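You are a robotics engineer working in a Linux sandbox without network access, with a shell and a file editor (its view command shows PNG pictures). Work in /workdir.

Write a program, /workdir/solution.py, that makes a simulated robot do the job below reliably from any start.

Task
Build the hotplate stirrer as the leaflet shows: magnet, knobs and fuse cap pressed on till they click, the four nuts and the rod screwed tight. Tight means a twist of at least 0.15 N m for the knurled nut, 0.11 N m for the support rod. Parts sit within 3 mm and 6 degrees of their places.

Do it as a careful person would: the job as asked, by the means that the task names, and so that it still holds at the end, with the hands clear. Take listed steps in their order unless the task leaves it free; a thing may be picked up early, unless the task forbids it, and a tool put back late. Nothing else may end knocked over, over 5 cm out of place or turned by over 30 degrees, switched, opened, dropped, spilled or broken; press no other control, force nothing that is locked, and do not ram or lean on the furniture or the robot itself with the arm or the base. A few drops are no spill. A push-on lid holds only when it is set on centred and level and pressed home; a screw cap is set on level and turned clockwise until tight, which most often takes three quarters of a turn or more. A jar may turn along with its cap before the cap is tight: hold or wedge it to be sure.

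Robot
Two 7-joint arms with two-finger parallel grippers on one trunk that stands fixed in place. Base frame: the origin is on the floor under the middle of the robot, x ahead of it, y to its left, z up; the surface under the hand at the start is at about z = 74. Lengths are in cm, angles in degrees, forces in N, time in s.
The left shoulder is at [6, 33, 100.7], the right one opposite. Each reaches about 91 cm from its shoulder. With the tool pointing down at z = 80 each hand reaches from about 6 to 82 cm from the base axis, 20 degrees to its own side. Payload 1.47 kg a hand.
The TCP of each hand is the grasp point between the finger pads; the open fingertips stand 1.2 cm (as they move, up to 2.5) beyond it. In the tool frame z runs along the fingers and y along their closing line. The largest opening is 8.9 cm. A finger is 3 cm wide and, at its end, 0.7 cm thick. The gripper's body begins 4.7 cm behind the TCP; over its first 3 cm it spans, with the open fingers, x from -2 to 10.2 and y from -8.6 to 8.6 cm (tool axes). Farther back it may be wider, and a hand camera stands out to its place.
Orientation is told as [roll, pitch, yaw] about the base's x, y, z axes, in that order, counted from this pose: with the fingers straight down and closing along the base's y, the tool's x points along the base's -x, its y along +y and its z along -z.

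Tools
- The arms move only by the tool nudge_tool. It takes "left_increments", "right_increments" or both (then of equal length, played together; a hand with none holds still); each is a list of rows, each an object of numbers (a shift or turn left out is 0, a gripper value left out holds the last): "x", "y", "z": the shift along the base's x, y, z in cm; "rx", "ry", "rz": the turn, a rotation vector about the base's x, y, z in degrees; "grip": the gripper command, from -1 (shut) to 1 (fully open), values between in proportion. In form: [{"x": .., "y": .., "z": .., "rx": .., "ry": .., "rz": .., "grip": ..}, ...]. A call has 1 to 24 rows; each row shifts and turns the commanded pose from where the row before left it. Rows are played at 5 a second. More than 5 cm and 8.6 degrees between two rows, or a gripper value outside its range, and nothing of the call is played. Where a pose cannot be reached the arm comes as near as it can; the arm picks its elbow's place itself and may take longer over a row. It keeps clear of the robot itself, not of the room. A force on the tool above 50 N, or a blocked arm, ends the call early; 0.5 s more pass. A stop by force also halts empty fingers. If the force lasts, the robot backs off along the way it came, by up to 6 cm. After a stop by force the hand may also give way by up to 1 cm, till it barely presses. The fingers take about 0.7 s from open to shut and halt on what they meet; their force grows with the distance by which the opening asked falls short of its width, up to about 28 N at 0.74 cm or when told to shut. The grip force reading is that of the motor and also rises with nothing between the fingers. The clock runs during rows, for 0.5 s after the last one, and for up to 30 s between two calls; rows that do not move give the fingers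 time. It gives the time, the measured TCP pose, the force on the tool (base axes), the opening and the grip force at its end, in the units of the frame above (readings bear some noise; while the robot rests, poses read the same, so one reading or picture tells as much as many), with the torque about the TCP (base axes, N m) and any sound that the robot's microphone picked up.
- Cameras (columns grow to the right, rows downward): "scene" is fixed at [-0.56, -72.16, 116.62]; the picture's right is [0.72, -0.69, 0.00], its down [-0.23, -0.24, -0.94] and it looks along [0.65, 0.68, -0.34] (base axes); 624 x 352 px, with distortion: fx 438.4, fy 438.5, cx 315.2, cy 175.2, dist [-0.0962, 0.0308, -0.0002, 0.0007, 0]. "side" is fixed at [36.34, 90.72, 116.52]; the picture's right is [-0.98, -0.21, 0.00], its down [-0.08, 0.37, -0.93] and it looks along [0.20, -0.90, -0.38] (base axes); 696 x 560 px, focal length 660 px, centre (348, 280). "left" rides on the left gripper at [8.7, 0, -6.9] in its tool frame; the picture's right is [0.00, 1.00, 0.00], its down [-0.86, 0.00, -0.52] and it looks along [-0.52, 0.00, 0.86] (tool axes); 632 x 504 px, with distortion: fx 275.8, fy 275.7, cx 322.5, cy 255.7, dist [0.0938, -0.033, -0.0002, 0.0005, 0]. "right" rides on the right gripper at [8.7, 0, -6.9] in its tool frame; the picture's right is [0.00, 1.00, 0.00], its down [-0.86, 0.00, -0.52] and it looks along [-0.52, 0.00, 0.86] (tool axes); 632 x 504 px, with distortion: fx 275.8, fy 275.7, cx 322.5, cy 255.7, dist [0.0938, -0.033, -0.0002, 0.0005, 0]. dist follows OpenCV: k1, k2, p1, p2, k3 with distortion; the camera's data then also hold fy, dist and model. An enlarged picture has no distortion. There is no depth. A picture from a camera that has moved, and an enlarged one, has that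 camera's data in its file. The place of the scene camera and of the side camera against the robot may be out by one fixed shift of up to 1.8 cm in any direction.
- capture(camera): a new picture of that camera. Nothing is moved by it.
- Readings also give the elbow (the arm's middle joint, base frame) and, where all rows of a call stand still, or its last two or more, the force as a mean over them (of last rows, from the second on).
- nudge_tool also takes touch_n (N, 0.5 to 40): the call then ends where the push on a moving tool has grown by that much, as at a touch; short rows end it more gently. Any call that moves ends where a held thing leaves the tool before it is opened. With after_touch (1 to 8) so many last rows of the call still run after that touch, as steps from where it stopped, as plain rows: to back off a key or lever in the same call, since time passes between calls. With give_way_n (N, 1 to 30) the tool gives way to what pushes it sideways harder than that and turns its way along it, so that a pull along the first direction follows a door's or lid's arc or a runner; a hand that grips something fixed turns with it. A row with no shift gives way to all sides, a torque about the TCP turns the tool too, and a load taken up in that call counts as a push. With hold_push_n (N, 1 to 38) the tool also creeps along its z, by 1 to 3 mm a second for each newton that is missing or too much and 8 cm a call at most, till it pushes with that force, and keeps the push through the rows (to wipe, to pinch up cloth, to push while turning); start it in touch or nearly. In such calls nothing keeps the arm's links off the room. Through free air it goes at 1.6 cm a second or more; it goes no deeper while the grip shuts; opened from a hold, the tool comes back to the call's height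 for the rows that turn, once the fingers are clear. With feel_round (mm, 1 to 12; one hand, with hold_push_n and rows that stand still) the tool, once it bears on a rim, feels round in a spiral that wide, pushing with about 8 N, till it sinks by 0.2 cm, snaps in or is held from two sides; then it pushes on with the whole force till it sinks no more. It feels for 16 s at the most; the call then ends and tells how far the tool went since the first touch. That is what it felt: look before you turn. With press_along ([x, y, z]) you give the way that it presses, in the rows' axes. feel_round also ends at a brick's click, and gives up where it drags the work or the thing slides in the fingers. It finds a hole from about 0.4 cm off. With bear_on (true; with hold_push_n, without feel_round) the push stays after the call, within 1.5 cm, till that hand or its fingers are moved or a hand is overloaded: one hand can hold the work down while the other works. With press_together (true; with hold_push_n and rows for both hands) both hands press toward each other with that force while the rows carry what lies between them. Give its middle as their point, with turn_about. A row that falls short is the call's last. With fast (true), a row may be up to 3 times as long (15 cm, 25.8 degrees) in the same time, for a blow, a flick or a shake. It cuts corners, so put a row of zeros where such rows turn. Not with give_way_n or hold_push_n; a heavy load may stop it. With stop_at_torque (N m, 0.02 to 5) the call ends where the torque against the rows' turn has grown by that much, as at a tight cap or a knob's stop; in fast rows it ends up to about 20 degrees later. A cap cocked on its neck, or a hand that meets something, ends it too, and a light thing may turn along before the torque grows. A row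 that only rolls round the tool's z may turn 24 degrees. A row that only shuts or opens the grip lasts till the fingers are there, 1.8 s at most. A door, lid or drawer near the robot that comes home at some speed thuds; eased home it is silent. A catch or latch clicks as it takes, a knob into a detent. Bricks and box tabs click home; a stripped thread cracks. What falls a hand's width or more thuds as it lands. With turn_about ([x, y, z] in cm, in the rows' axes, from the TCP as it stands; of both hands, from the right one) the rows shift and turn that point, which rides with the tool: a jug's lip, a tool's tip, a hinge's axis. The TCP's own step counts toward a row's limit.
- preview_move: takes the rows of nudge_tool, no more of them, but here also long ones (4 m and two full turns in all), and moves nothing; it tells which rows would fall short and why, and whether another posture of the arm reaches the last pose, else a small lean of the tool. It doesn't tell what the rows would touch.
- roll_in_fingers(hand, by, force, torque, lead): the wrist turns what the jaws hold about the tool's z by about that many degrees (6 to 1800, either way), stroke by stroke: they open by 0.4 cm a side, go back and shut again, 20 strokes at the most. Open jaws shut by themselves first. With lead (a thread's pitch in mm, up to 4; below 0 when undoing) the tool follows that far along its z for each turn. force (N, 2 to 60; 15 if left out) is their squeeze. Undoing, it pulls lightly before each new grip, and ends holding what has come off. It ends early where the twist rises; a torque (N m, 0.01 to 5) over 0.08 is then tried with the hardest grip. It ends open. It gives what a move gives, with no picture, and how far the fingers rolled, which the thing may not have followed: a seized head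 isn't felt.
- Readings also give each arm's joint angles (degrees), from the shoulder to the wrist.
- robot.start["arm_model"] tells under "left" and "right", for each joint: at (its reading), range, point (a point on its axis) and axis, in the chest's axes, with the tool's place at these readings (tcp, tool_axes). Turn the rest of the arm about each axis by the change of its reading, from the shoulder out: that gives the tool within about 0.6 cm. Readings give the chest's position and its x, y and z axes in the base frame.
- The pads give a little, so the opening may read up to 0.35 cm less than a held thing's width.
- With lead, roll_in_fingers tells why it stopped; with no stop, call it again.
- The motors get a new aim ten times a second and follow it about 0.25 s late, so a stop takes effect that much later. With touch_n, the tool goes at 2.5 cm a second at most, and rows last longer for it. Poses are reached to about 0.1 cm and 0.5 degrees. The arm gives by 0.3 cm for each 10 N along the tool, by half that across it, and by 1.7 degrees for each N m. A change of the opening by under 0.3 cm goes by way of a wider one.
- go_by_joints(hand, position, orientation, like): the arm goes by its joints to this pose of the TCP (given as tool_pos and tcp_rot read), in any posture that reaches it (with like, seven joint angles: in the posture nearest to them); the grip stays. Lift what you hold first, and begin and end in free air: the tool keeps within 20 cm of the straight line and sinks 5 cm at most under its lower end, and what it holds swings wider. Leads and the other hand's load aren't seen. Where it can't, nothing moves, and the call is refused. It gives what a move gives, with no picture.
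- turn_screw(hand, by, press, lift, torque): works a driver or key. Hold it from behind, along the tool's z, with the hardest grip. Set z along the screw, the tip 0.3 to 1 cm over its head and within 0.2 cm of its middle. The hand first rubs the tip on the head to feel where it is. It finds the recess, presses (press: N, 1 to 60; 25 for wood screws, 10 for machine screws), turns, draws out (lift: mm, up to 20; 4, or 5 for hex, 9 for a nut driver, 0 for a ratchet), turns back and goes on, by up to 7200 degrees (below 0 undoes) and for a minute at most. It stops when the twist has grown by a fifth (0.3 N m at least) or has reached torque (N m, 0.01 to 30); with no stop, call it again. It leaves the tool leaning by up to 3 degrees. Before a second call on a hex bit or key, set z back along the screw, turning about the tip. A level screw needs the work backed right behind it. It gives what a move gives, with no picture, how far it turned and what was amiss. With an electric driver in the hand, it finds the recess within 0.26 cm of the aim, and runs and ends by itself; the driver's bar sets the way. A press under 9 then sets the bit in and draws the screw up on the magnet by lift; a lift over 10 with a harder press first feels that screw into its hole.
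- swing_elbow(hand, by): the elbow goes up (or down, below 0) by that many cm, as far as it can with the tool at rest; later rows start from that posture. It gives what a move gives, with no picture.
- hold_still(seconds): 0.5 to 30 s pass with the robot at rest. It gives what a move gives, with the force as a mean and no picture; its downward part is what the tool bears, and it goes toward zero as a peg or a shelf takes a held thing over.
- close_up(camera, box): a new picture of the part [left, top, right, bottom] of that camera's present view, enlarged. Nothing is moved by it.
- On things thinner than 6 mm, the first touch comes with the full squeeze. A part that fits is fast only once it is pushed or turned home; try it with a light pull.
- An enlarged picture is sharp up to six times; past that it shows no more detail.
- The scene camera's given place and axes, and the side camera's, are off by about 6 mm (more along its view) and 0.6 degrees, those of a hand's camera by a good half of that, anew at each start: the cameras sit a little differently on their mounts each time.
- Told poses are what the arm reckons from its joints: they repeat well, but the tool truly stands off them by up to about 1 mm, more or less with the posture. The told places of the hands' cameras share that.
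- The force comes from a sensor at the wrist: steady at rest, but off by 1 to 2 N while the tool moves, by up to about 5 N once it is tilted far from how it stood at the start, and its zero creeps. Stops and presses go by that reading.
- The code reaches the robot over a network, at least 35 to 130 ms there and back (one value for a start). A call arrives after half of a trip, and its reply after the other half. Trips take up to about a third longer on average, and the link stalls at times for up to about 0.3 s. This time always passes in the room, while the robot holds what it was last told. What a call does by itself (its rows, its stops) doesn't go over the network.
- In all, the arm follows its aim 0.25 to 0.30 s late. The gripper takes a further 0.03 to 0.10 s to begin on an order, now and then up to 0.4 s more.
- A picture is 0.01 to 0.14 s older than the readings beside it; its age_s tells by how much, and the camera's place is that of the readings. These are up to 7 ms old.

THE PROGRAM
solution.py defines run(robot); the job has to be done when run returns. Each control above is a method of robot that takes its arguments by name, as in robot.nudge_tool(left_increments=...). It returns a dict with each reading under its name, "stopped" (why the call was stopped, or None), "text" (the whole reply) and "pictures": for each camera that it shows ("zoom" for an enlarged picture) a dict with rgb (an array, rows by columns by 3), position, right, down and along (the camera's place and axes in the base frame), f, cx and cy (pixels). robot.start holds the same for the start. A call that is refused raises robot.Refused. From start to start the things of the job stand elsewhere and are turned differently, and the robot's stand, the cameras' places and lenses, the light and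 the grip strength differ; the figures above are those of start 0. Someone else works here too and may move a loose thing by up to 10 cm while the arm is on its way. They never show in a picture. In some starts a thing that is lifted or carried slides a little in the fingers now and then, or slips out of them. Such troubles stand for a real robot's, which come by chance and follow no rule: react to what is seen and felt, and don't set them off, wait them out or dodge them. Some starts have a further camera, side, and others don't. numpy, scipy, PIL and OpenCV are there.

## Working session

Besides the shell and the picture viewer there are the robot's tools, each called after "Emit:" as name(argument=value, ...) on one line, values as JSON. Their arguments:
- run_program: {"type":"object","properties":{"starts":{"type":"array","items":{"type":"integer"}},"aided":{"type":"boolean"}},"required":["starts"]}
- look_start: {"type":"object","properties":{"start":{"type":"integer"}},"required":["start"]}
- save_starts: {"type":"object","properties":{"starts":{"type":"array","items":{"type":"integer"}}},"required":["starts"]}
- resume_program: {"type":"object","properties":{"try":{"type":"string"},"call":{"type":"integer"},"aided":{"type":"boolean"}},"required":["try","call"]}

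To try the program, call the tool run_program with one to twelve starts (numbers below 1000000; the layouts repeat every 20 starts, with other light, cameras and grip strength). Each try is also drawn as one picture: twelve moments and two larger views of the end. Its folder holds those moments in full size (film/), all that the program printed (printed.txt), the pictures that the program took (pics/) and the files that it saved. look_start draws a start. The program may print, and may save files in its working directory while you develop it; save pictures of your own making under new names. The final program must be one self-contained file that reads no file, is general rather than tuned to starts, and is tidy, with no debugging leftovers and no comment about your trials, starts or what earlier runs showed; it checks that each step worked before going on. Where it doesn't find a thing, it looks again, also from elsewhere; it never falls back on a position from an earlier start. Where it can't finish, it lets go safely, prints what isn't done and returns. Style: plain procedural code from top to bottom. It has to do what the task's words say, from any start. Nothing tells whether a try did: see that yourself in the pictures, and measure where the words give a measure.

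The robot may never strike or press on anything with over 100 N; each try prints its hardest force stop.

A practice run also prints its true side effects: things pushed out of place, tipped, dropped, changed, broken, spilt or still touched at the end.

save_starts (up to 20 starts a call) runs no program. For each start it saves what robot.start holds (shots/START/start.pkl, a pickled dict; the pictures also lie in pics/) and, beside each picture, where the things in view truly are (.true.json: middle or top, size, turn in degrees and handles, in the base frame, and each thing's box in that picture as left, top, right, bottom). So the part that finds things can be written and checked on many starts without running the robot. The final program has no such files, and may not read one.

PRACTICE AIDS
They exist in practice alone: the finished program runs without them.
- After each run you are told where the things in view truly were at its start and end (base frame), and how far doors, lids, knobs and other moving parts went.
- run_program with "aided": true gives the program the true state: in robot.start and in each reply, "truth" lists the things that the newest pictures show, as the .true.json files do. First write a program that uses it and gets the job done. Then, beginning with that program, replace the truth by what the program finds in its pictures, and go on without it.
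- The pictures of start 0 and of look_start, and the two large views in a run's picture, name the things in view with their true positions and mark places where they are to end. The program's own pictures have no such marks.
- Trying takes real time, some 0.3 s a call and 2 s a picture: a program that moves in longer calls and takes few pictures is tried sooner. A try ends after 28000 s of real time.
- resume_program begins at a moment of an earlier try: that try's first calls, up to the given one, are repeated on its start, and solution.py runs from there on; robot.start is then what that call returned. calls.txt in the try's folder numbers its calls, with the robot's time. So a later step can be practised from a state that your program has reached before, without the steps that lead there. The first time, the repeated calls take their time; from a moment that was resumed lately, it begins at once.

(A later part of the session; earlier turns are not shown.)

Emit:
run_program(starts=[0,1,2,4,7,8,10,11,13,14,15,16], aided=true)

```text
start 0: the program ran to its end; ended at 79 s after 79 calls; force stops 0; side effects: none; picture: runs/008_start0/film.png
truly, at the start (base frame, cm): hotplate housing middle [55.9, 2.0, 78.7], turned -90.0 degrees; stirrer motor middle [70.4, -19.1, 76.6], turned -58.0 degrees; circuit board middle [58.5, -34.5, 77.3], turned -92.0 degrees; control panel middle [68.8, -33.1, 76.1], turned -86.0 degrees; fuse middle [50.0, 26.1, 76.2], turned -93.0 degrees; heat shield middle [46.2, 39.3, 76.7], turned -93.0 degrees; ceramic spacer middle [38.1, 8.0, 75.0], turned 150.0 degrees; ceramic spacer middle [51.7, -41.8, 75.6], turned 55.0 degrees; ceramic spacer middle [44.2, -24.5, 75.6], turned 11.0 degrees; ceramic spacer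 middle [43.4, -19.2, 75.6], turned 102.0 degrees; heater plate middle [63.2, 38.4, 76.9], turned -93.0 degrees; white top plate middle [62.2, 21.4, 77.4], turned -93.0 degrees; ring magnet middle [59.1, -19.9, 75.1], turned 150.0 degrees; red knob middle [36.9, -6.4, 74.9], turned 82.0 degrees; blue knob middle [40.2, -29.3, 75.5], turned 4.0 degrees; fuse cap middle [49.8, 29.8, 75.6], turned 34.0 degrees
truly, at the end (base frame, cm): hotplate housing middle [55.9, 2.0, 78.7], turned -90.0 degrees; stirrer motor middle [70.4, -19.1, 76.6], turned -58.0 degrees; circuit board middle [58.5, -34.5, 77.3], turned -92.0 degrees; control panel middle [68.8, -33.1, 76.1], turned -86.0 degrees; fuse middle [50.0, 26.1, 76.2], turned -93.0 degrees; heat shield middle [46.2, 39.3, 76.7], turned -93.0 degrees; ceramic spacer middle [38.1, 8.0, 75.0], turned 150.0 degrees; ceramic spacer middle [51.7, -41.8, 75.6], turned 55.0 degrees; ceramic spacer middle [44.2, -24.5, 75.6], turned 11.0 degrees; ceramic spacer middle [43.4, -19.2, 75.6], turned 102.0 degrees; heater plate middle [63.2, 38.4, 76.9], turned -93.0 degrees; white top plate middle [62.2, 21.4, 77.4], turned -93.0 degrees; ring magnet middle [59.1, -19.9, 75.1], turned 150.0 degrees; red knob middle [36.9, -6.4, 74.9], turned 82.0 degrees; blue knob middle [40.2, -29.3, 75.5], turned 4.0 degrees; fuse cap middle [49.8, 29.8, 75.6], turned 34.0 degrees
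[[ 36.9 -14.5  74.9]
 [ 44.1 -35.8  74.9]
 [ 48.2 -23.3  74.9]
 [ 61.6 -10.2  74.9]]
time 132.66626381874084 78.5

start 1: the program ran to its end; ended at 85 s after 80 calls; force stops 0; side effects: none; picture: runs/008_start1/film.png
truly, at the start (base frame, cm): hotplate housing middle [62.9, 8.1, 78.7], turned -94.0 degrees; stirrer motor middle [74.4, -7.1, 76.6], turned 146.0 degrees; circuit board middle [44.8, -13.5, 76.5], turned -1.0 degrees; control panel middle [70.4, -29.5, 76.1], turned -90.0 degrees; fuse middle [56.4, 31.0, 76.2], turned -89.0 degrees; heat shield middle [51.7, 44.0, 76.7], turned -89.0 degrees; ceramic spacer middle [53.8, -30.0, 75.6], turned -46.0 degrees; ceramic spacer middle [77.0, -18.6, 74.7], turned 91.0 degrees; ceramic spacer middle [55.3, -9.6, 75.6], turned 73.0 degrees; ceramic spacer middle [71.3, -14.8, 75.6], turned 130.0 degrees; heater plate middle [68.7, 44.2, 76.9], turned -89.0 degrees; white top plate middle [68.9, 27.2, 77.4], turned -89.0 degrees; ring magnet middle [88.3, -30.9, 74.5], turned 95.0 degrees; red knob middle [45.4, -22.1, 75.5], turned 91.0 degrees; blue knob middle [44.7, 4.8, 74.9], turned -22.0 degrees; fuse cap middle [41.9, 31.4, 75.0], turned 69.0 degrees
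truly, at the end (base frame, cm): hotplate housing middle [62.9, 8.1, 78.7], turned -94.0 degrees; stirrer motor middle [74.4, -7.1, 76.6], turned 146.0 degrees; circuit board middle [44.8, -13.5, 76.5], turned -1.0 degrees; control panel middle [70.4, -29.5, 76.1], turned -90.0 degrees; fuse middle [56.4, 31.0, 76.2], turned -89.0 degrees; heat shield middle [51.7, 44.0, 76.7], turned -89.0 degrees; ceramic spacer middle [53.8, -30.0, 75.6], turned -46.0 degrees; ceramic spacer middle [77.0, -18.6, 74.7], turned 91.0 degrees; ceramic spacer middle [55.3, -9.6, 75.6], turned 73.0 degrees; ceramic spacer middle [71.3, -14.8, 75.6], turned 130.0 degrees; heater plate middle [68.7, 44.2, 76.9], turned -89.0 degrees; white top plate middle [68.9, 27.2, 77.4], turned -89.0 degrees; ring magnet middle [88.3, -30.9, 74.5], turned 95.0 degrees; red knob middle [45.4, -22.1, 75.5], turned 91.0 degrees; blue knob middle [44.7, 4.8, 74.9], turned -22.0 degrees; fuse cap middle [41.9, 31.4, 75.0], turned 69.0 degrees
[[ 45.4  11.6  74.9]
 [ 59.8 -19.   74.9]
 [ 64.3 -15.6  74.9]
 [ 54.5 -38.   74.9]]
time 136.76640486717224 84.5

start 2: the program ran to its end; ended at 82 s after 79 calls; force stops 0; side effects: none; picture: runs/008_start2/film.png
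truly, at the start (base frame, cm): hotplate housing middle [58.5, 1.6, 78.7], turned -92.0 degrees; stirrer motor middle [77.7, -15.2, 76.4], turned 97.0 degrees; circuit board middle [62.0, -33.5, 77.3], turned -90.0 degrees; control panel middle [71.6, -33.5, 76.1], turned -90.0 degrees; fuse middle [54.3, 27.4, 76.2], turned -88.0 degrees; heat shield middle [49.4, 40.3, 76.7], turned -88.0 degrees; ceramic spacer middle [44.2, -14.8, 75.6], turned -52.0 degrees; ceramic spacer middle [53.2, -39.1, 75.6], turned 89.0 degrees; ceramic spacer middle [44.1, -23.5, 75.6], turned -96.0 degrees; ceramic spacer middle [57.9, -14.1, 75.6], turned 95.0 degrees; heater plate middle [66.4, 40.8, 76.9], turned -88.0 degrees; white top plate middle [66.9, 23.8, 77.4], turned -88.0 degrees; ring magnet middle [73.6, -21.6, 75.1], turned 100.0 degrees; red knob middle [42.5, -33.6, 75.3], turned 96.0 degrees; blue knob middle [83.8, -31.3, 74.9], turned -170.0 degrees; fuse cap middle [88.8, 27.9, 75.0], turned 63.0 degrees
truly, at the end (base frame, cm): hotplate housing middle [58.5, 1.6, 78.7], turned -92.0 degrees; stirrer motor middle [77.7, -15.2, 76.4], turned 97.0 degrees; circuit board middle [62.0, -33.5, 77.3], turned -90.0 degrees; control panel middle [71.6, -33.5, 76.1], turned -90.0 degrees; fuse middle [54.3, 27.4, 76.2], turned -88.0 degrees; heat shield middle [49.4, 40.3, 76.7], turned -88.0 degrees; ceramic spacer middle [44.2, -14.8, 75.6], turned -52.0 degrees; ceramic spacer middle [53.2, -39.1, 75.6], turned 89.0 degrees; ceramic spacer middle [44.1, -23.5, 75.6], turned -96.0 degrees; ceramic spacer middle [57.9, -14.1, 75.6], turned 95.0 degrees; heater plate middle [66.4, 40.8, 76.9], turned -88.0 degrees; white top plate middle [66.9, 23.8, 77.4],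 turned -88.0 degrees; ring magnet middle [73.6, -21.6, 75.1], turned 100.0 degrees; red knob middle [42.5, -33.6, 75.3], turned 96.0 degrees; blue knob middle [83.8, -31.3, 74.9], turned -170.0 degrees; fuse cap middle [88.8, 27.9, 75.0], turned 63.0 degrees
[[ 52.5 -18.5  74.9]
 [ 60.5 -19.1  74.9]
 [ 49.4 -37.2  74.9]
 [ 63.   -9.7  74.9]]
time 116.58769989013672 81.9

start 4: the program ran to its end; ended at 75 s after 80 calls; force stops 0; side effects: none; picture: runs/008_start4/film.png
truly, at the start (base frame, cm): hotplate housing middle [46.0, -3.0, 78.7], turned -90.0 degrees; stirrer motor middle [56.5, -19.5, 76.6], turned -90.0 degrees; circuit board middle [44.6, -48.3, 76.7], turned -140.0 degrees; control panel middle [65.0, -37.2, 75.5], turned 38.0 degrees; fuse middle [42.4, 20.4, 76.2], turned -89.0 degrees; heat shield middle [37.8, 33.3, 76.7], turned -89.0 degrees; ceramic spacer middle [33.2, -37.5, 75.6], turned -123.0 degrees; ceramic spacer middle [49.3, -38.7, 75.6], turned 78.0 degrees; ceramic spacer middle [29.4, -33.1, 75.6], turned -139.0 degrees; ceramic spacer middle [62.6, -18.0, 74.7], turned -86.0 degrees; heater plate middle [54.8, 33.5, 76.9], turned -89.0 degrees; white top plate middle [55.0, 16.5, 77.4], turned -89.0 degrees; ring magnet middle [59.3, -26.0, 75.1], turned -108.0 degrees; red knob middle [46.5, -15.5, 75.5], turned -46.0 degrees; blue knob middle [28.1, -22.9, 75.4], turned 76.0 degrees; fuse cap middle [27.4, -5.8, 75.0], turned 114.0 degrees
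truly, at the end (base frame, cm): hotplate housing middle [46.0, -3.0, 78.7], turned -90.0 degrees; stirrer motor middle [56.5, -19.5, 76.6], turned -90.0 degrees; circuit board middle [44.6, -48.3, 76.7], turned -140.0 degrees; control panel middle [65.0, -37.2, 75.5], turned 38.0 degrees; fuse middle [42.4, 20.4, 76.2], turned -89.0 degrees; heat shield middle [37.8, 33.3, 76.7], turned -89.0 degrees; ceramic spacer middle [33.2, -37.5, 75.6], turned -123.0 degrees; ceramic spacer middle [49.3, -38.7, 75.6], turned 78.0 degrees; ceramic spacer middle [29.4, -33.1, 75.6], turned -139.0 degrees; ceramic spacer middle [62.6, -18.0, 74.7], turned -86.0 degrees; heater plate middle [54.8, 33.5, 76.9], turned -89.0 degrees; white top plate middle [55.0, 16.5, 77.4], turned -89.0 degrees; ring magnet middle [59.3, -26.0, 75.1], turned -108.0 degrees; red knob middle [46.5, -15.5, 75.5], turned -46.0 degrees; blue knob middle [28.1, -22.9, 75.4], turned 76.0 degrees; fuse cap middle [27.4, -5.8, 75.0], turned 114.0 degrees
[[ 28.9 -29.4  74.9]
 [ 29.9 -46.9  74.9]
 [ 40.7 -14.7  74.9]
 [ 48.5 -27.5  74.9]]
time 163.77156519889832 75.2

start 7: the program ran to its end; ended at 87 s after 81 calls; force stops 0; side effects: none; picture: runs/008_start7/film.png
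truly, at the start (base frame, cm): hotplate housing middle [67.1, -7.4, 78.7], turned -89.0 degrees; stirrer motor middle [76.5, -24.5, 76.6], turned -90.0 degrees; circuit board middle [67.1, -51.0, 76.9], turned 93.0 degrees; control panel middle [83.4, -45.6, 75.2], turned 68.0 degrees; fuse middle [58.8, 15.8, 76.2], turned -88.0 degrees; heat shield middle [53.9, 28.7, 76.7], turned -88.0 degrees; ceramic spacer middle [51.7, -21.6, 75.6], turned 19.0 degrees; ceramic spacer middle [83.4, -32.2, 74.7], turned 94.0 degrees; ceramic spacer middle [78.3, -32.3, 75.6], turned 72.0 degrees; ceramic spacer middle [56.1, -18.6, 75.0], turned 140.0 degrees; heater plate middle [70.9, 29.2, 76.9], turned -88.0 degrees; white top plate middle [71.4, 12.2, 77.4], turned -88.0 degrees; ring magnet middle [71.8, -30.9, 75.1], turned -7.0 degrees; red knob middle [47.9, -43.9, 75.3], turned 91.0 degrees; blue knob middle [59.0, -50.2, 75.5], turned 131.0 degrees; fuse cap middle [50.3, -12.5, 75.0], turned -45.0 degrees
truly, at the end (base frame, cm): hotplate housing middle [67.1, -7.4, 78.7], turned -89.0 degrees; stirrer motor middle [76.5, -24.5, 76.6], turned -90.0 degrees; circuit board middle [67.1, -51.0, 76.9], turned 93.0 degrees; control panel middle [83.4, -45.6, 75.2], turned 68.0 degrees; fuse middle [58.8, 15.8, 76.2], turned -88.0 degrees; heat shield middle [53.9, 28.7, 76.7], turned -88.0 degrees; ceramic spacer middle [51.7, -21.6, 75.6], turned 19.0 degrees; ceramic spacer middle [83.4, -32.2, 74.7], turned 94.0 degrees; ceramic spacer middle [78.3, -32.3, 75.6], turned 72.0 degrees; ceramic spacer middle [56.1, -18.6, 75.0], turned 140.0 degrees; heater plate middle [70.9, 29.2, 76.9], turned -88.0 degrees; white top plate middle [71.4, 12.2, 77.4], turned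 -88.0 degrees; ring magnet middle [71.8, -30.9, 75.1], turned -7.0 degrees; red knob middle [47.9, -43.9, 75.3], turned 91.0 degrees; blue knob middle [59.0, -50.2, 75.5], turned 131.0 degrees; fuse cap middle [50.3, -12.5, 75.0], turned -45.0 degrees
[[ 47.9 -35.6  74.9]
 [ 49.7 -31.6  74.9]
 [ 63.2 -18.7  74.9]
 [ 69.1 -38.4  74.9]]
time 117.29255175590515 86.5

start 8: the program ran to its end; ended at 90 s after 80 calls; force stops 0; side effects: hp housing is still touched; picture: runs/008_start8/film.png
truly, at the start (base frame, cm): hotplate housing middle [57.8, 2.6, 78.7], turned -84.0 degrees; stirrer motor middle [67.2, -16.7, 76.6], turned -76.0 degrees; circuit board middle [66.8, -41.2, 76.9], turned -72.0 degrees; control panel middle [85.7, -32.3, 75.0], turned -102.0 degrees; fuse middle [61.0, 25.5, 76.2], turned -90.0 degrees; heat shield middle [56.5, 38.5, 76.7], turned -90.0 degrees; ceramic spacer middle [74.6, 7.5, 75.0], turned 82.0 degrees; ceramic spacer middle [77.5, -25.9, 75.6], turned 136.0 degrees; ceramic spacer middle [56.9, -23.9, 75.6], turned -70.0 degrees; ceramic spacer middle [45.7, -18.4, 75.0], turned 158.0 degrees; heater plate middle [73.5, 38.5, 76.9], turned -90.0 degrees; white top plate middle [73.5, 21.5, 77.4], turned -90.0 degrees; ring magnet middle [75.7, -16.9, 75.1], turned 119.0 degrees; red knob middle [82.6, -16.6, 75.2], turned 78.0 degrees; blue knob middle [49.2, -32.9, 75.5], turned 147.0 degrees; fuse cap middle [46.9, 27.5, 75.0], turned -81.0 degrees
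truly, at the end (base frame, cm): hotplate housing middle [57.8, 2.6, 78.7], turned -84.0 degrees; stirrer motor middle [67.2, -16.7, 76.6], turned -76.0 degrees; circuit board middle [66.8, -41.2, 76.9], turned -72.0 degrees; control panel middle [85.7, -32.3, 75.0], turned -102.0 degrees; fuse middle [61.0, 25.5, 76.2], turned -90.0 degrees; heat shield middle [56.5, 38.5, 76.7], turned -90.0 degrees; ceramic spacer middle [74.6, 7.5, 75.0], turned 82.0 degrees; ceramic spacer middle [77.5, -25.9, 75.6], turned 136.0 degrees; ceramic spacer middle [56.9, -23.9, 75.6], turned -70.0 degrees; ceramic spacer middle [45.7, -18.4, 75.0], turned 158.0 degrees; heater plate middle [73.5, 38.5, 76.9], turned -90.0 degrees; white top plate middle [73.5, 21.5, 77.4], turned -90.0 degrees; ring magnet middle [75.7, -16.9, 75.1], turned 119.0 degrees; red knob middle [82.6, -16.6, 75.2], turned 78.0 degrees; blue knob middle [49.2, -32.9, 75.5], turned 147.0 degrees; fuse cap middle [46.9, 27.5, 75.0], turned -81.0 degrees
[[ 51.6 -22.6  74.9]
 [ 70.4 -27.2  74.9]
 [ 47.3 -38.6  74.9]
 [ 54.8 -38.7  74.9]]
time 173.76707434654236 89.4

start 10: the program ran to its end; ended at 79 s after 81 calls; force stops 0; side effects: none; picture: runs/008_start10/film.png
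truly, at the start (base frame, cm): hotplate housing middle [54.7, -8.1, 78.7], turned -89.0 degrees; stirrer motor middle [42.4, -24.0, 76.6], turned 170.0 degrees; circuit board middle [62.0, -45.0, 77.3], turned -46.0 degrees; control panel middle [76.0, -40.9, 75.0], turned 79.0 degrees; fuse middle [51.7, 14.5, 76.2], turned -90.0 degrees; heat shield middle [47.2, 27.5, 76.7], turned -90.0 degrees; ceramic spacer middle [53.4, -28.2, 75.6], turned -118.0 degrees; ceramic spacer middle [37.2, -0.6, 75.0], turned 31.0 degrees; ceramic spacer middle [51.1, -21.6, 75.6], turned 133.0 degrees; ceramic spacer middle [73.2, -29.5, 74.7], turned 85.0 degrees; heater plate middle [64.2, 27.4, 76.9], turned -90.0 degrees; white top plate middle [64.2, 10.4, 77.4], turned -90.0 degrees; ring magnet middle [63.7, -23.4, 75.1], turned 140.0 degrees; red knob middle [35.9, -6.7, 74.9], turned 176.0 degrees; blue knob middle [36.2, -48.6, 74.9], turned -40.0 degrees; fuse cap middle [46.8, 38.3, 75.0], turned 112.0 degrees
truly, at the end (base frame, cm): hotplate housing middle [54.7, -8.1, 78.7], turned -89.0 degrees; stirrer motor middle [42.4, -24.0, 76.6], turned 170.0 degrees; circuit board middle [62.0, -45.0, 77.3], turned -46.0 degrees; control panel middle [76.0, -40.9, 75.0], turned 79.0 degrees; fuse middle [51.7, 14.5, 76.2], turned -90.0 degrees; heat shield middle [47.2, 27.5, 76.7], turned -90.0 degrees; ceramic spacer middle [53.4, -28.2, 75.6], turned -118.0 degrees; ceramic spacer middle [37.2, -0.6, 75.0], turned 31.0 degrees; ceramic spacer middle [51.1, -21.6, 75.6], turned 133.0 degrees; ceramic spacer middle [73.2, -29.5, 74.7], turned 85.0 degrees; heater plate middle [64.2, 27.4, 76.9], turned -90.0 degrees; white top plate middle [64.2, 10.4, 77.4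], turned -90.0 degrees; ring magnet middle [63.7, -23.4, 75.1], turned 140.0 degrees; red knob middle [35.9, -6.7, 74.9], turned 176.0 degrees; blue knob middle [36.2, -48.6, 74.9], turned -40.0 degrees; fuse cap middle [46.8, 38.3, 75.0], turned 112.0 degrees
[[ 36.5 -26.8  74.9]
 [ 43.9 -40.9  74.9]
 [ 50.2 -48.5  74.9]
 [ 54.9 -21.7  74.9]]
time 113.78694725036621 79.2

start 11: the program ran to its end; ended at 80 s after 78 calls; force stops 0; side effects: none; picture: runs/008_start11/film.png
truly, at the start (base frame, cm): hotplate housing middle [53.2, 8.0, 78.7], turned -87.0 degrees; stirrer motor middle [38.2, -10.3, 76.6], turned 10.0 degrees; circuit board middle [47.4, -37.5, 76.5], turned -170.0 degrees; control panel middle [63.3, -25.8, 76.1], turned -77.0 degrees; fuse middle [46.0, 30.5, 76.2], turned -90.0 degrees; heat shield middle [41.5, 43.5, 76.7], turned -90.0 degrees; ceramic spacer middle [37.8, -33.9, 75.6], turned -21.0 degrees; ceramic spacer middle [34.1, -15.4, 75.6], turned 38.0 degrees; ceramic spacer middle [59.3, -14.6, 75.6], turned 49.0 degrees; ceramic spacer middle [31.6, -24.8, 74.7], turned 93.0 degrees; heater plate middle [58.5, 43.5, 76.9], turned -90.0 degrees; white top plate middle [58.5, 26.5, 77.4], turned -90.0 degrees; ring magnet middle [75.5, -30.2, 74.5], turned -127.0 degrees; red knob middle [30.8, -9.8, 74.9], turned 86.0 degrees; blue knob middle [36.1, -0.4, 74.9], turned -45.0 degrees; fuse cap middle [72.9, 41.7, 75.0], turned -99.0 degrees
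truly, at the end (base frame, cm): hotplate housing middle [53.2, 8.0, 78.7], turned -87.0 degrees; stirrer motor middle [38.2, -10.3, 76.6], turned 10.0 degrees; circuit board middle [47.4, -37.5, 76.5], turned -170.0 degrees; control panel middle [63.3, -25.8, 76.1], turned -77.0 degrees; fuse middle [46.0, 30.5, 76.2], turned -90.0 degrees; heat shield middle [41.5, 43.5, 76.7], turned -90.0 degrees; ceramic spacer middle [37.8, -33.9, 75.6], turned -21.0 degrees; ceramic spacer middle [34.1, -15.4, 75.6], turned 38.0 degrees; ceramic spacer middle [59.3, -14.6, 75.6], turned 49.0 degrees; ceramic spacer middle [31.6, -24.8, 74.7], turned 93.0 degrees; heater plate middle [58.5, 43.5, 76.9], turned -90.0 degrees; white top plate middle [58.5, 26.5, 77.4], turned -90.0 degrees; ring magnet middle [75.5, -30.2, 74.5], turned -127.0 degrees; red knob middle [30.8, -9.8, 74.9], turned 86.0 degrees; blue knob middle [36.1, -0.4, 74.9], turned -45.0 degrees; fuse cap middle [72.9, 41.7, 75.0], turned -99.0 degrees
[[ 53.9 -14.1  74.9]
 [ 49.  -22.7  74.9]
 [ 66.4  -6.8  74.9]]
time 134.76412153244019 80.3

start 13: the program ran to its end; ended at 83 s after 79 calls; force stops 0; side effects: none; picture: runs/008_start13/film.png
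truly, at the start (base frame, cm): hotplate housing middle [62.2, -2.3, 78.7], turned 94.0 degrees; stirrer motor middle [81.3, 2.8, 76.1], turned 174.0 degrees; circuit board middle [67.0, -38.5, 77.3], turned -90.0 degrees; control panel middle [76.6, -38.5, 76.1], turned -90.0 degrees; fuse middle [60.8, 21.0, 76.2], turned -86.0 degrees; heat shield middle [55.3, 33.7, 76.7], turned -86.0 degrees; ceramic spacer middle [54.3, -40.6, 75.6], turned 140.0 degrees; ceramic spacer middle [92.3, -35.4, 75.0], turned 93.0 degrees; ceramic spacer middle [60.6, -13.7, 75.0], turned -130.0 degrees; ceramic spacer middle [80.5, -21.9, 75.6], turned 44.0 degrees; heater plate middle [72.3, 34.9, 76.9], turned -86.0 degrees; white top plate middle [73.6, 18.0, 77.4], turned -86.0 degrees; ring magnet middle [60.4, -22.0, 75.1], turned 121.0 degrees; red knob middle [73.5, -19.0, 75.5], turned 38.0 degrees; blue knob middle [50.6, -35.6, 75.5], turned 169.0 degrees; fuse cap middle [63.9, 13.7, 75.6], turned -123.0 degrees
truly, at the end (base frame, cm): hotplate housing middle [62.2, -2.3, 78.7], turned 94.0 degrees; stirrer motor middle [81.3, 2.8, 76.1], turned 174.0 degrees; circuit board middle [67.0, -38.5, 77.3], turned -90.0 degrees; control panel middle [76.6, -38.5, 76.1], turned -90.0 degrees; fuse middle [60.8, 21.0, 76.2], turned -86.0 degrees; heat shield middle [55.3, 33.7, 76.7], turned -86.0 degrees; ceramic spacer middle [54.3, -40.6, 75.6], turned 140.0 degrees; ceramic spacer middle [92.3, -35.4, 75.0], turned 93.0 degrees; ceramic spacer middle [60.6, -13.7, 75.0], turned -130.0 degrees; ceramic spacer middle [80.5, -21.9, 75.6], turned 44.0 degrees; heater plate middle [72.3, 34.9, 76.9], turned -86.0 degrees; white top plate middle [73.6, 18.0, 77.4],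 turned -86.0 degrees; ring magnet middle [60.4, -22.0, 75.1], turned 121.0 degrees; red knob middle [73.5, -19.0, 75.5], turned 38.0 degrees; blue knob middle [50.6, -35.6, 75.5], turned 169.0 degrees; fuse cap middle [63.9, 13.7, 75.6], turned -123.0 degrees
[[ 55.3 -21.6  74.9]
 [ 72.5 -25.9  74.9]
 [ 48.3 -22.2  74.9]
 [ 56.9 -44.5  74.9]]
time 163.88611268997192 82.6

start 14: the program ran to its end; ended at 84 s after 81 calls; force stops 0; side effects: none; picture: runs/008_start14/film.png
truly, at the start (base frame, cm): hotplate housing middle [53.6, -2.7, 78.7], turned -90.0 degrees; stirrer motor middle [56.3, -14.9, 76.6], turned -172.0 degrees; circuit board middle [57.0, -38.5, 77.3], turned -90.0 degrees; control panel middle [66.0, -42.2, 76.1], turned 98.0 degrees; fuse middle [51.0, 20.5, 76.2], turned -90.0 degrees; heat shield middle [46.5, 33.5, 76.7], turned -90.0 degrees; ceramic spacer middle [66.2, -25.0, 75.6], turned 178.0 degrees; ceramic spacer middle [73.1, 1.4, 75.0], turned 35.0 degrees; ceramic spacer middle [50.1, -14.9, 75.6], turned -70.0 degrees; ceramic spacer middle [43.7, -46.8, 75.6], turned 1.0 degrees; heater plate middle [63.5, 33.5, 76.9], turned -90.0 degrees; white top plate middle [63.5, 16.5, 77.4], turned -90.0 degrees; ring magnet middle [40.4, -38.9, 75.1], turned 54.0 degrees; red knob middle [47.5, -26.2, 75.5], turned -156.0 degrees; blue knob middle [65.4, -14.0, 75.4], turned -97.0 degrees; fuse cap middle [36.4, 10.9, 75.0], turned -42.0 degrees
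truly, at the end (base frame, cm): hotplate housing middle [53.6, -2.7, 78.7], turned -90.0 degrees; stirrer motor middle [56.3, -14.9, 76.6], turned -172.0 degrees; circuit board middle [57.0, -38.5, 77.3], turned -90.0 degrees; control panel middle [66.0, -42.2, 76.1], turned 98.0 degrees; fuse middle [51.0, 20.5, 76.2], turned -90.0 degrees; heat shield middle [46.5, 33.5, 76.7], turned -90.0 degrees; ceramic spacer middle [66.2, -25.0, 75.6], turned 178.0 degrees; ceramic spacer middle [73.1, 1.4, 75.0], turned 35.0 degrees; ceramic spacer middle [50.1, -14.9, 75.6], turned -70.0 degrees; ceramic spacer middle [43.7, -46.8, 75.6], turned 1.0 degrees; heater plate middle [63.5, 33.5, 76.9], turned -90.0 degrees; white top plate middle [63.5, 16.5, 77.4], turned -90.0 degrees; ring magnet middle [40.4, -38.9, 75.1], turned 54.0 degrees; red knob middle [47.5, -26.2, 75.5], turned -156.0 degrees; blue knob middle [65.4, -14.0, 75.4], turned -97.0 degrees; fuse cap middle [36.4, 10.9, 75.0], turned -42.0 degrees
[[ 46.4 -17.2  74.9]
 [ 55.6 -25.6  74.9]
 [ 72.1 -19.   74.9]
 [ 37.2 -30.3  74.9]]
time 138.44415807724 83.9

start 15: the program ran to its end; ended at 74 s after 80 calls; force stops 0; side effects: none; picture: runs/008_start15/film.png
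truly, at the start (base frame, cm): hotplate housing middle [61.9, 2.8, 78.7], turned -92.0 degrees; stirrer motor middle [63.2, -12.4, 76.6], turned -59.0 degrees; circuit board middle [42.1, -22.0, 76.3], turned 92.0 degrees; control panel middle [80.1, -38.4, 75.4], turned -9.0 degrees; fuse middle [55.8, 25.7, 76.2], turned -89.0 degrees; heat shield middle [51.1, 38.7, 76.7], turned -89.0 degrees; ceramic spacer middle [44.5, 2.0, 75.0], turned -90.0 degrees; ceramic spacer middle [74.3, -21.7, 75.6], turned 131.0 degrees; ceramic spacer middle [42.0, -10.1, 74.7], turned -82.0 degrees; ceramic spacer middle [51.4, -39.8, 75.6], turned -171.0 degrees; heater plate middle [68.1, 38.9, 76.9], turned -89.0 degrees; white top plate middle [68.3, 21.9, 77.4], turned -89.0 degrees; ring magnet middle [42.5, -4.2, 74.5], turned 147.0 degrees; red knob middle [55.2, -8.8, 75.3], turned -13.0 degrees; blue knob middle [42.3, -38.2, 75.2], turned 130.0 degrees; fuse cap middle [40.4, 6.5, 75.0], turned -12.0 degrees
truly, at the end (base frame, cm): hotplate housing middle [61.9, 2.8, 78.7], turned -92.0 degrees; stirrer motor middle [63.2, -12.4, 76.6], turned -59.0 degrees; circuit board middle [42.1, -22.0, 76.3], turned 92.0 degrees; control panel middle [80.1, -38.4, 75.4], turned -9.0 degrees; fuse middle [55.8, 25.7, 76.2], turned -89.0 degrees; heat shield middle [51.1, 38.7, 76.7], turned -89.0 degrees; ceramic spacer middle [44.5, 2.0, 75.0], turned -90.0 degrees; ceramic spacer middle [74.3, -21.7, 75.6], turned 131.0 degrees; ceramic spacer middle [42.0, -10.1, 74.7], turned -82.0 degrees; ceramic spacer middle [51.4, -39.8, 75.6], turned -171.0 degrees; heater plate middle [68.1, 38.9, 76.9], turned -89.0 degrees; white top plate middle [68.3, 21.9, 77.4], turned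 -89.0 degrees; ring magnet middle [42.5, -4.2, 74.5], turned 147.0 degrees; red knob middle [55.2, -8.8, 75.3], turned -13.0 degrees; blue knob middle [42.3, -38.2, 75.2], turned 130.0 degrees; fuse cap middle [40.4, 6.5, 75.0], turned -12.0 degrees
[[ 51.8 -20.7  74.9]
 [ 67.1 -20.9  74.9]
 [ 75.7 -29.1  74.9]
 [ 56.7 -33.9  74.9]]
time 160.498295545578 73.5

start 16: the program ran to its end; ended at 79 s after 80 calls; force stops 0; side effects: none; picture: runs/008_start16/film.png
truly, at the start (base frame, cm): hotplate housing middle [60.5, 3.7, 78.7], turned -88.0 degrees; stirrer motor middle [77.4, -12.6, 76.5], turned 31.0 degrees; circuit board middle [55.6, -42.8, 76.5], turned 152.0 degrees; control panel middle [71.6, -33.5, 76.1], turned -90.0 degrees; fuse middle [56.0, 25.5, 76.2], turned -90.0 degrees; heat shield middle [51.5, 38.5, 76.7], turned -90.0 degrees; ceramic spacer middle [41.9, -34.5, 75.0], turned 38.0 degrees; ceramic spacer middle [42.1, -14.1, 75.0], turned 62.0 degrees; ceramic spacer middle [43.9, -29.3, 75.6], turned -56.0 degrees; ceramic spacer middle [79.6, -27.1, 75.0], turned 57.0 degrees; heater plate middle [68.5, 38.5, 76.9], turned -90.0 degrees; white top plate middle [68.5, 21.5, 77.4], turned -90.0 degrees; ring magnet middle [51.0, -20.3, 75.1], turned -170.0 degrees; red knob middle [66.8, -15.2, 75.5], turned -45.0 degrees; blue knob middle [90.6, -24.5, 74.9], turned -31.0 degrees; fuse cap middle [40.8, 25.0, 75.0], turned 93.0 degrees
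truly, at the end (base frame, cm): hotplate housing middle [60.5, 3.7, 78.7], turned -88.0 degrees; stirrer motor middle [77.4, -12.6, 76.5], turned 31.0 degrees; circuit board middle [55.6, -42.8, 76.5], turned 152.0 degrees; control panel middle [71.6, -33.5, 76.1], turned -90.0 degrees; fuse middle [56.0, 25.5, 76.2], turned -90.0 degrees; heat shield middle [51.5, 38.5, 76.7], turned -90.0 degrees; ceramic spacer middle [41.9, -34.5, 75.0], turned 38.0 degrees; ceramic spacer middle [42.1, -14.1, 75.0], turned 62.0 degrees; ceramic spacer middle [43.9, -29.3, 75.6], turned -56.0 degrees; ceramic spacer middle [79.6, -27.1, 75.0], turned 57.0 degrees; heater plate middle [68.5, 38.5, 76.9], turned -90.0 degrees; white top plate middle [68.5, 21.5, 77.4], turned -90.0 degrees; ring magnet middle [51.0, -20.3, 75.1], turned -170.0 degrees; red knob middle [66.8, -15.2, 75.5], turned -45.0 degrees; blue knob middle [90.6, -24.5, 74.9], turned -31.0 degrees; fuse cap middle [40.8, 25.0, 75.0], turned 93.0 degrees
[[ 41.   -4.1  74.9]
 [ 62.8 -23.3  74.9]
 [ 64.   -8.6  74.9]
 [ 58.8 -34.8  74.9]]
time 115.53311491012573 78.8
```

```bash
cd /workdir; ls; ls runs; ls runs/008_start0 | head; cat devlib.py
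```

```text
devlib.py
kin.py
mont.py
pics
runs
shots
solution.py
start0
tmp
tri.py
truth.py
002_start0
003_start0
004_start0
005_start0
006_start0
006_start20
007_start0
008_start0
008_start1
008_start10
008_start11
008_start13
008_start14
008_start15
008_start16
008_start2
008_start4
008_start7
008_start8
calls.txt
film
film.png
log.pkl
pics
printed.txt
solution.py
truth.pkl
import numpy as np, cv2, pickle, time
from scipy.spatial.transform import Rotation as Rot
R0 = np.diag([-1., 1., -1.])
def rot(roll=0, pitch=0, yaw=0):
    return Rot.from_euler('xyz', [roll, pitch, yaw], degrees=True).as_matrix() @ R0
S = {}
def upd(r):
    for k, v in r.items():
        if k.startswith(('left', 'right', 'time')): S[k] = v
    return r
def pose(h):
    return np.array(S[h+'_tool_pos']), rot(*S[h+'_tcp_rot'])
def rows_to(h, p, R, step=4.5, ang=8.):
    p0, Ra = pose(h)
    d = np.array(p, float) - p0
    w = Rot.from_matrix(R @ Ra.T).as_rotvec(degrees=True)
    n = int(max(1, np.ceil(np.linalg.norm(d)/step), np.ceil(np.linalg.norm(w)/ang)))
    return [dict(zip(('x','y','z','rx','ry','rz'), map(float, np.r_[d, w]/n))) for _ in range(n)]
def move(robot, h, p, R=None, grip=None, step=4.5, ang=8., **kw):
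    if R is None: R = pose(h)[1]
    rows = rows_to(h, p, R, step, ang)
    if grip is not None: rows[0]['grip'] = grip
    for i in range(0, len(rows), 24):
        r = upd(robot.nudge_tool(**{h+'_increments': rows[i:i+24]}, **kw))
        if r['stopped']: print('STOP', r['stopped']); break
    return r
def project(pic, P):
    P = np.atleast_2d(P) - pic['position']
    x = P @ pic['right'] / (P @ pic['along']); y = P @ pic['down'] / (P @ pic['along'])
    if 'dist' in pic:
        k = pic['dist']; r2 = x*x + y*y; s = 1 + k[0]*r2 + k[1]*r2*r2
        x, y = x*s, y*s
    return np.c_[pic['f']*x + pic['cx'], pic['f']*y + pic['cy']]
CAM = np.array([8.7, 0, -6.9]); AL = np.array([-0.517, 0, 0.856])
def viewpose(P, R, dist):
    return np.array(P) - dist*(R @ AL) - R @ CAM
def campic(h):
    p, R = pose(h)
    return dict(position=p + R @ CAM, right=R[:,1], down=R @ np.array([-0.856,0,-0.517]), along=R @ AL, f=275.8, cx=322.5, cy=255.7, dist=[0.0938,-0.033])
def zoom(robot, h, P, rad):
    c = campic(h); u = project(c, P)[0]
    s = max(42, 275.8*rad/((np.array(P)-c['position']) @ c['along']))
    box = [int(u[0]-s*1.254), int(u[1]-s), int(u[0]+s*1.254), int(u[1]+s)]
    box = [max(0,box[0]), max(0,box[1]), min(632,box[2]), min(504,box[3])]
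    return robot.close_up(camera=h, box=box)['pictures']['zoom']
T0=time.time()
def show(tag,h,r):
    print(tag, r.get('time_s'), round(time.time()-T0), r[h+'_tool_pos'], r[h+'_tcp_rot'], 'F', r.get(h+'_mean force',r[h+'_ft_force']), r[h+'_torque'], 'w', r[h+'_width'], r[h+'_finger_force'], [round(v) for v in r[h+'_joint angles']], (r['stopped'] or '')[:60], [l for l in r['text'].split('\n') if not l.startswith(('left','right','time','chest','stopped'))])
def side(th,hd):
    h=np.array([np.cos(np.radians(hd)),np.sin(np.radians(hd)),0]); t=np.radians(th)
    z=h*np.cos(t)-np.array([0,0,np.sin(t)]); x=np.array([h[1],-h[0],0])
    return np.c_[x,np.cross(z,x),z],h
def euler(R): return Rot.from_matrix(R@R0).as_euler('xyz',degrees=True).tolist()
SC=dict(position=np.array([36.34,90.72,116.52]),right=np.array([-0.9769,-0.2137,0]),down=np.array([-0.081,0.3702,-0.9254]),along=np.array([0.1977,-0.904,-0.379]),f=659.7,cx=348,cy=280)
def sz(robot,P,s,names=()):
    u=project(SC,P)[0]; r=robot.close_up(camera='side',box=[max(0,int(u[0]-s*1.24)),max(0,int(u[1]-s)),min(696,int(u[0]+s*1.24)),min(560,int(u[1]+s))])
    print([(t['name'],t['centre'],t['yaw'],t['tilt']) for t in r.get('truth',[]) if t['name'] in names])
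```

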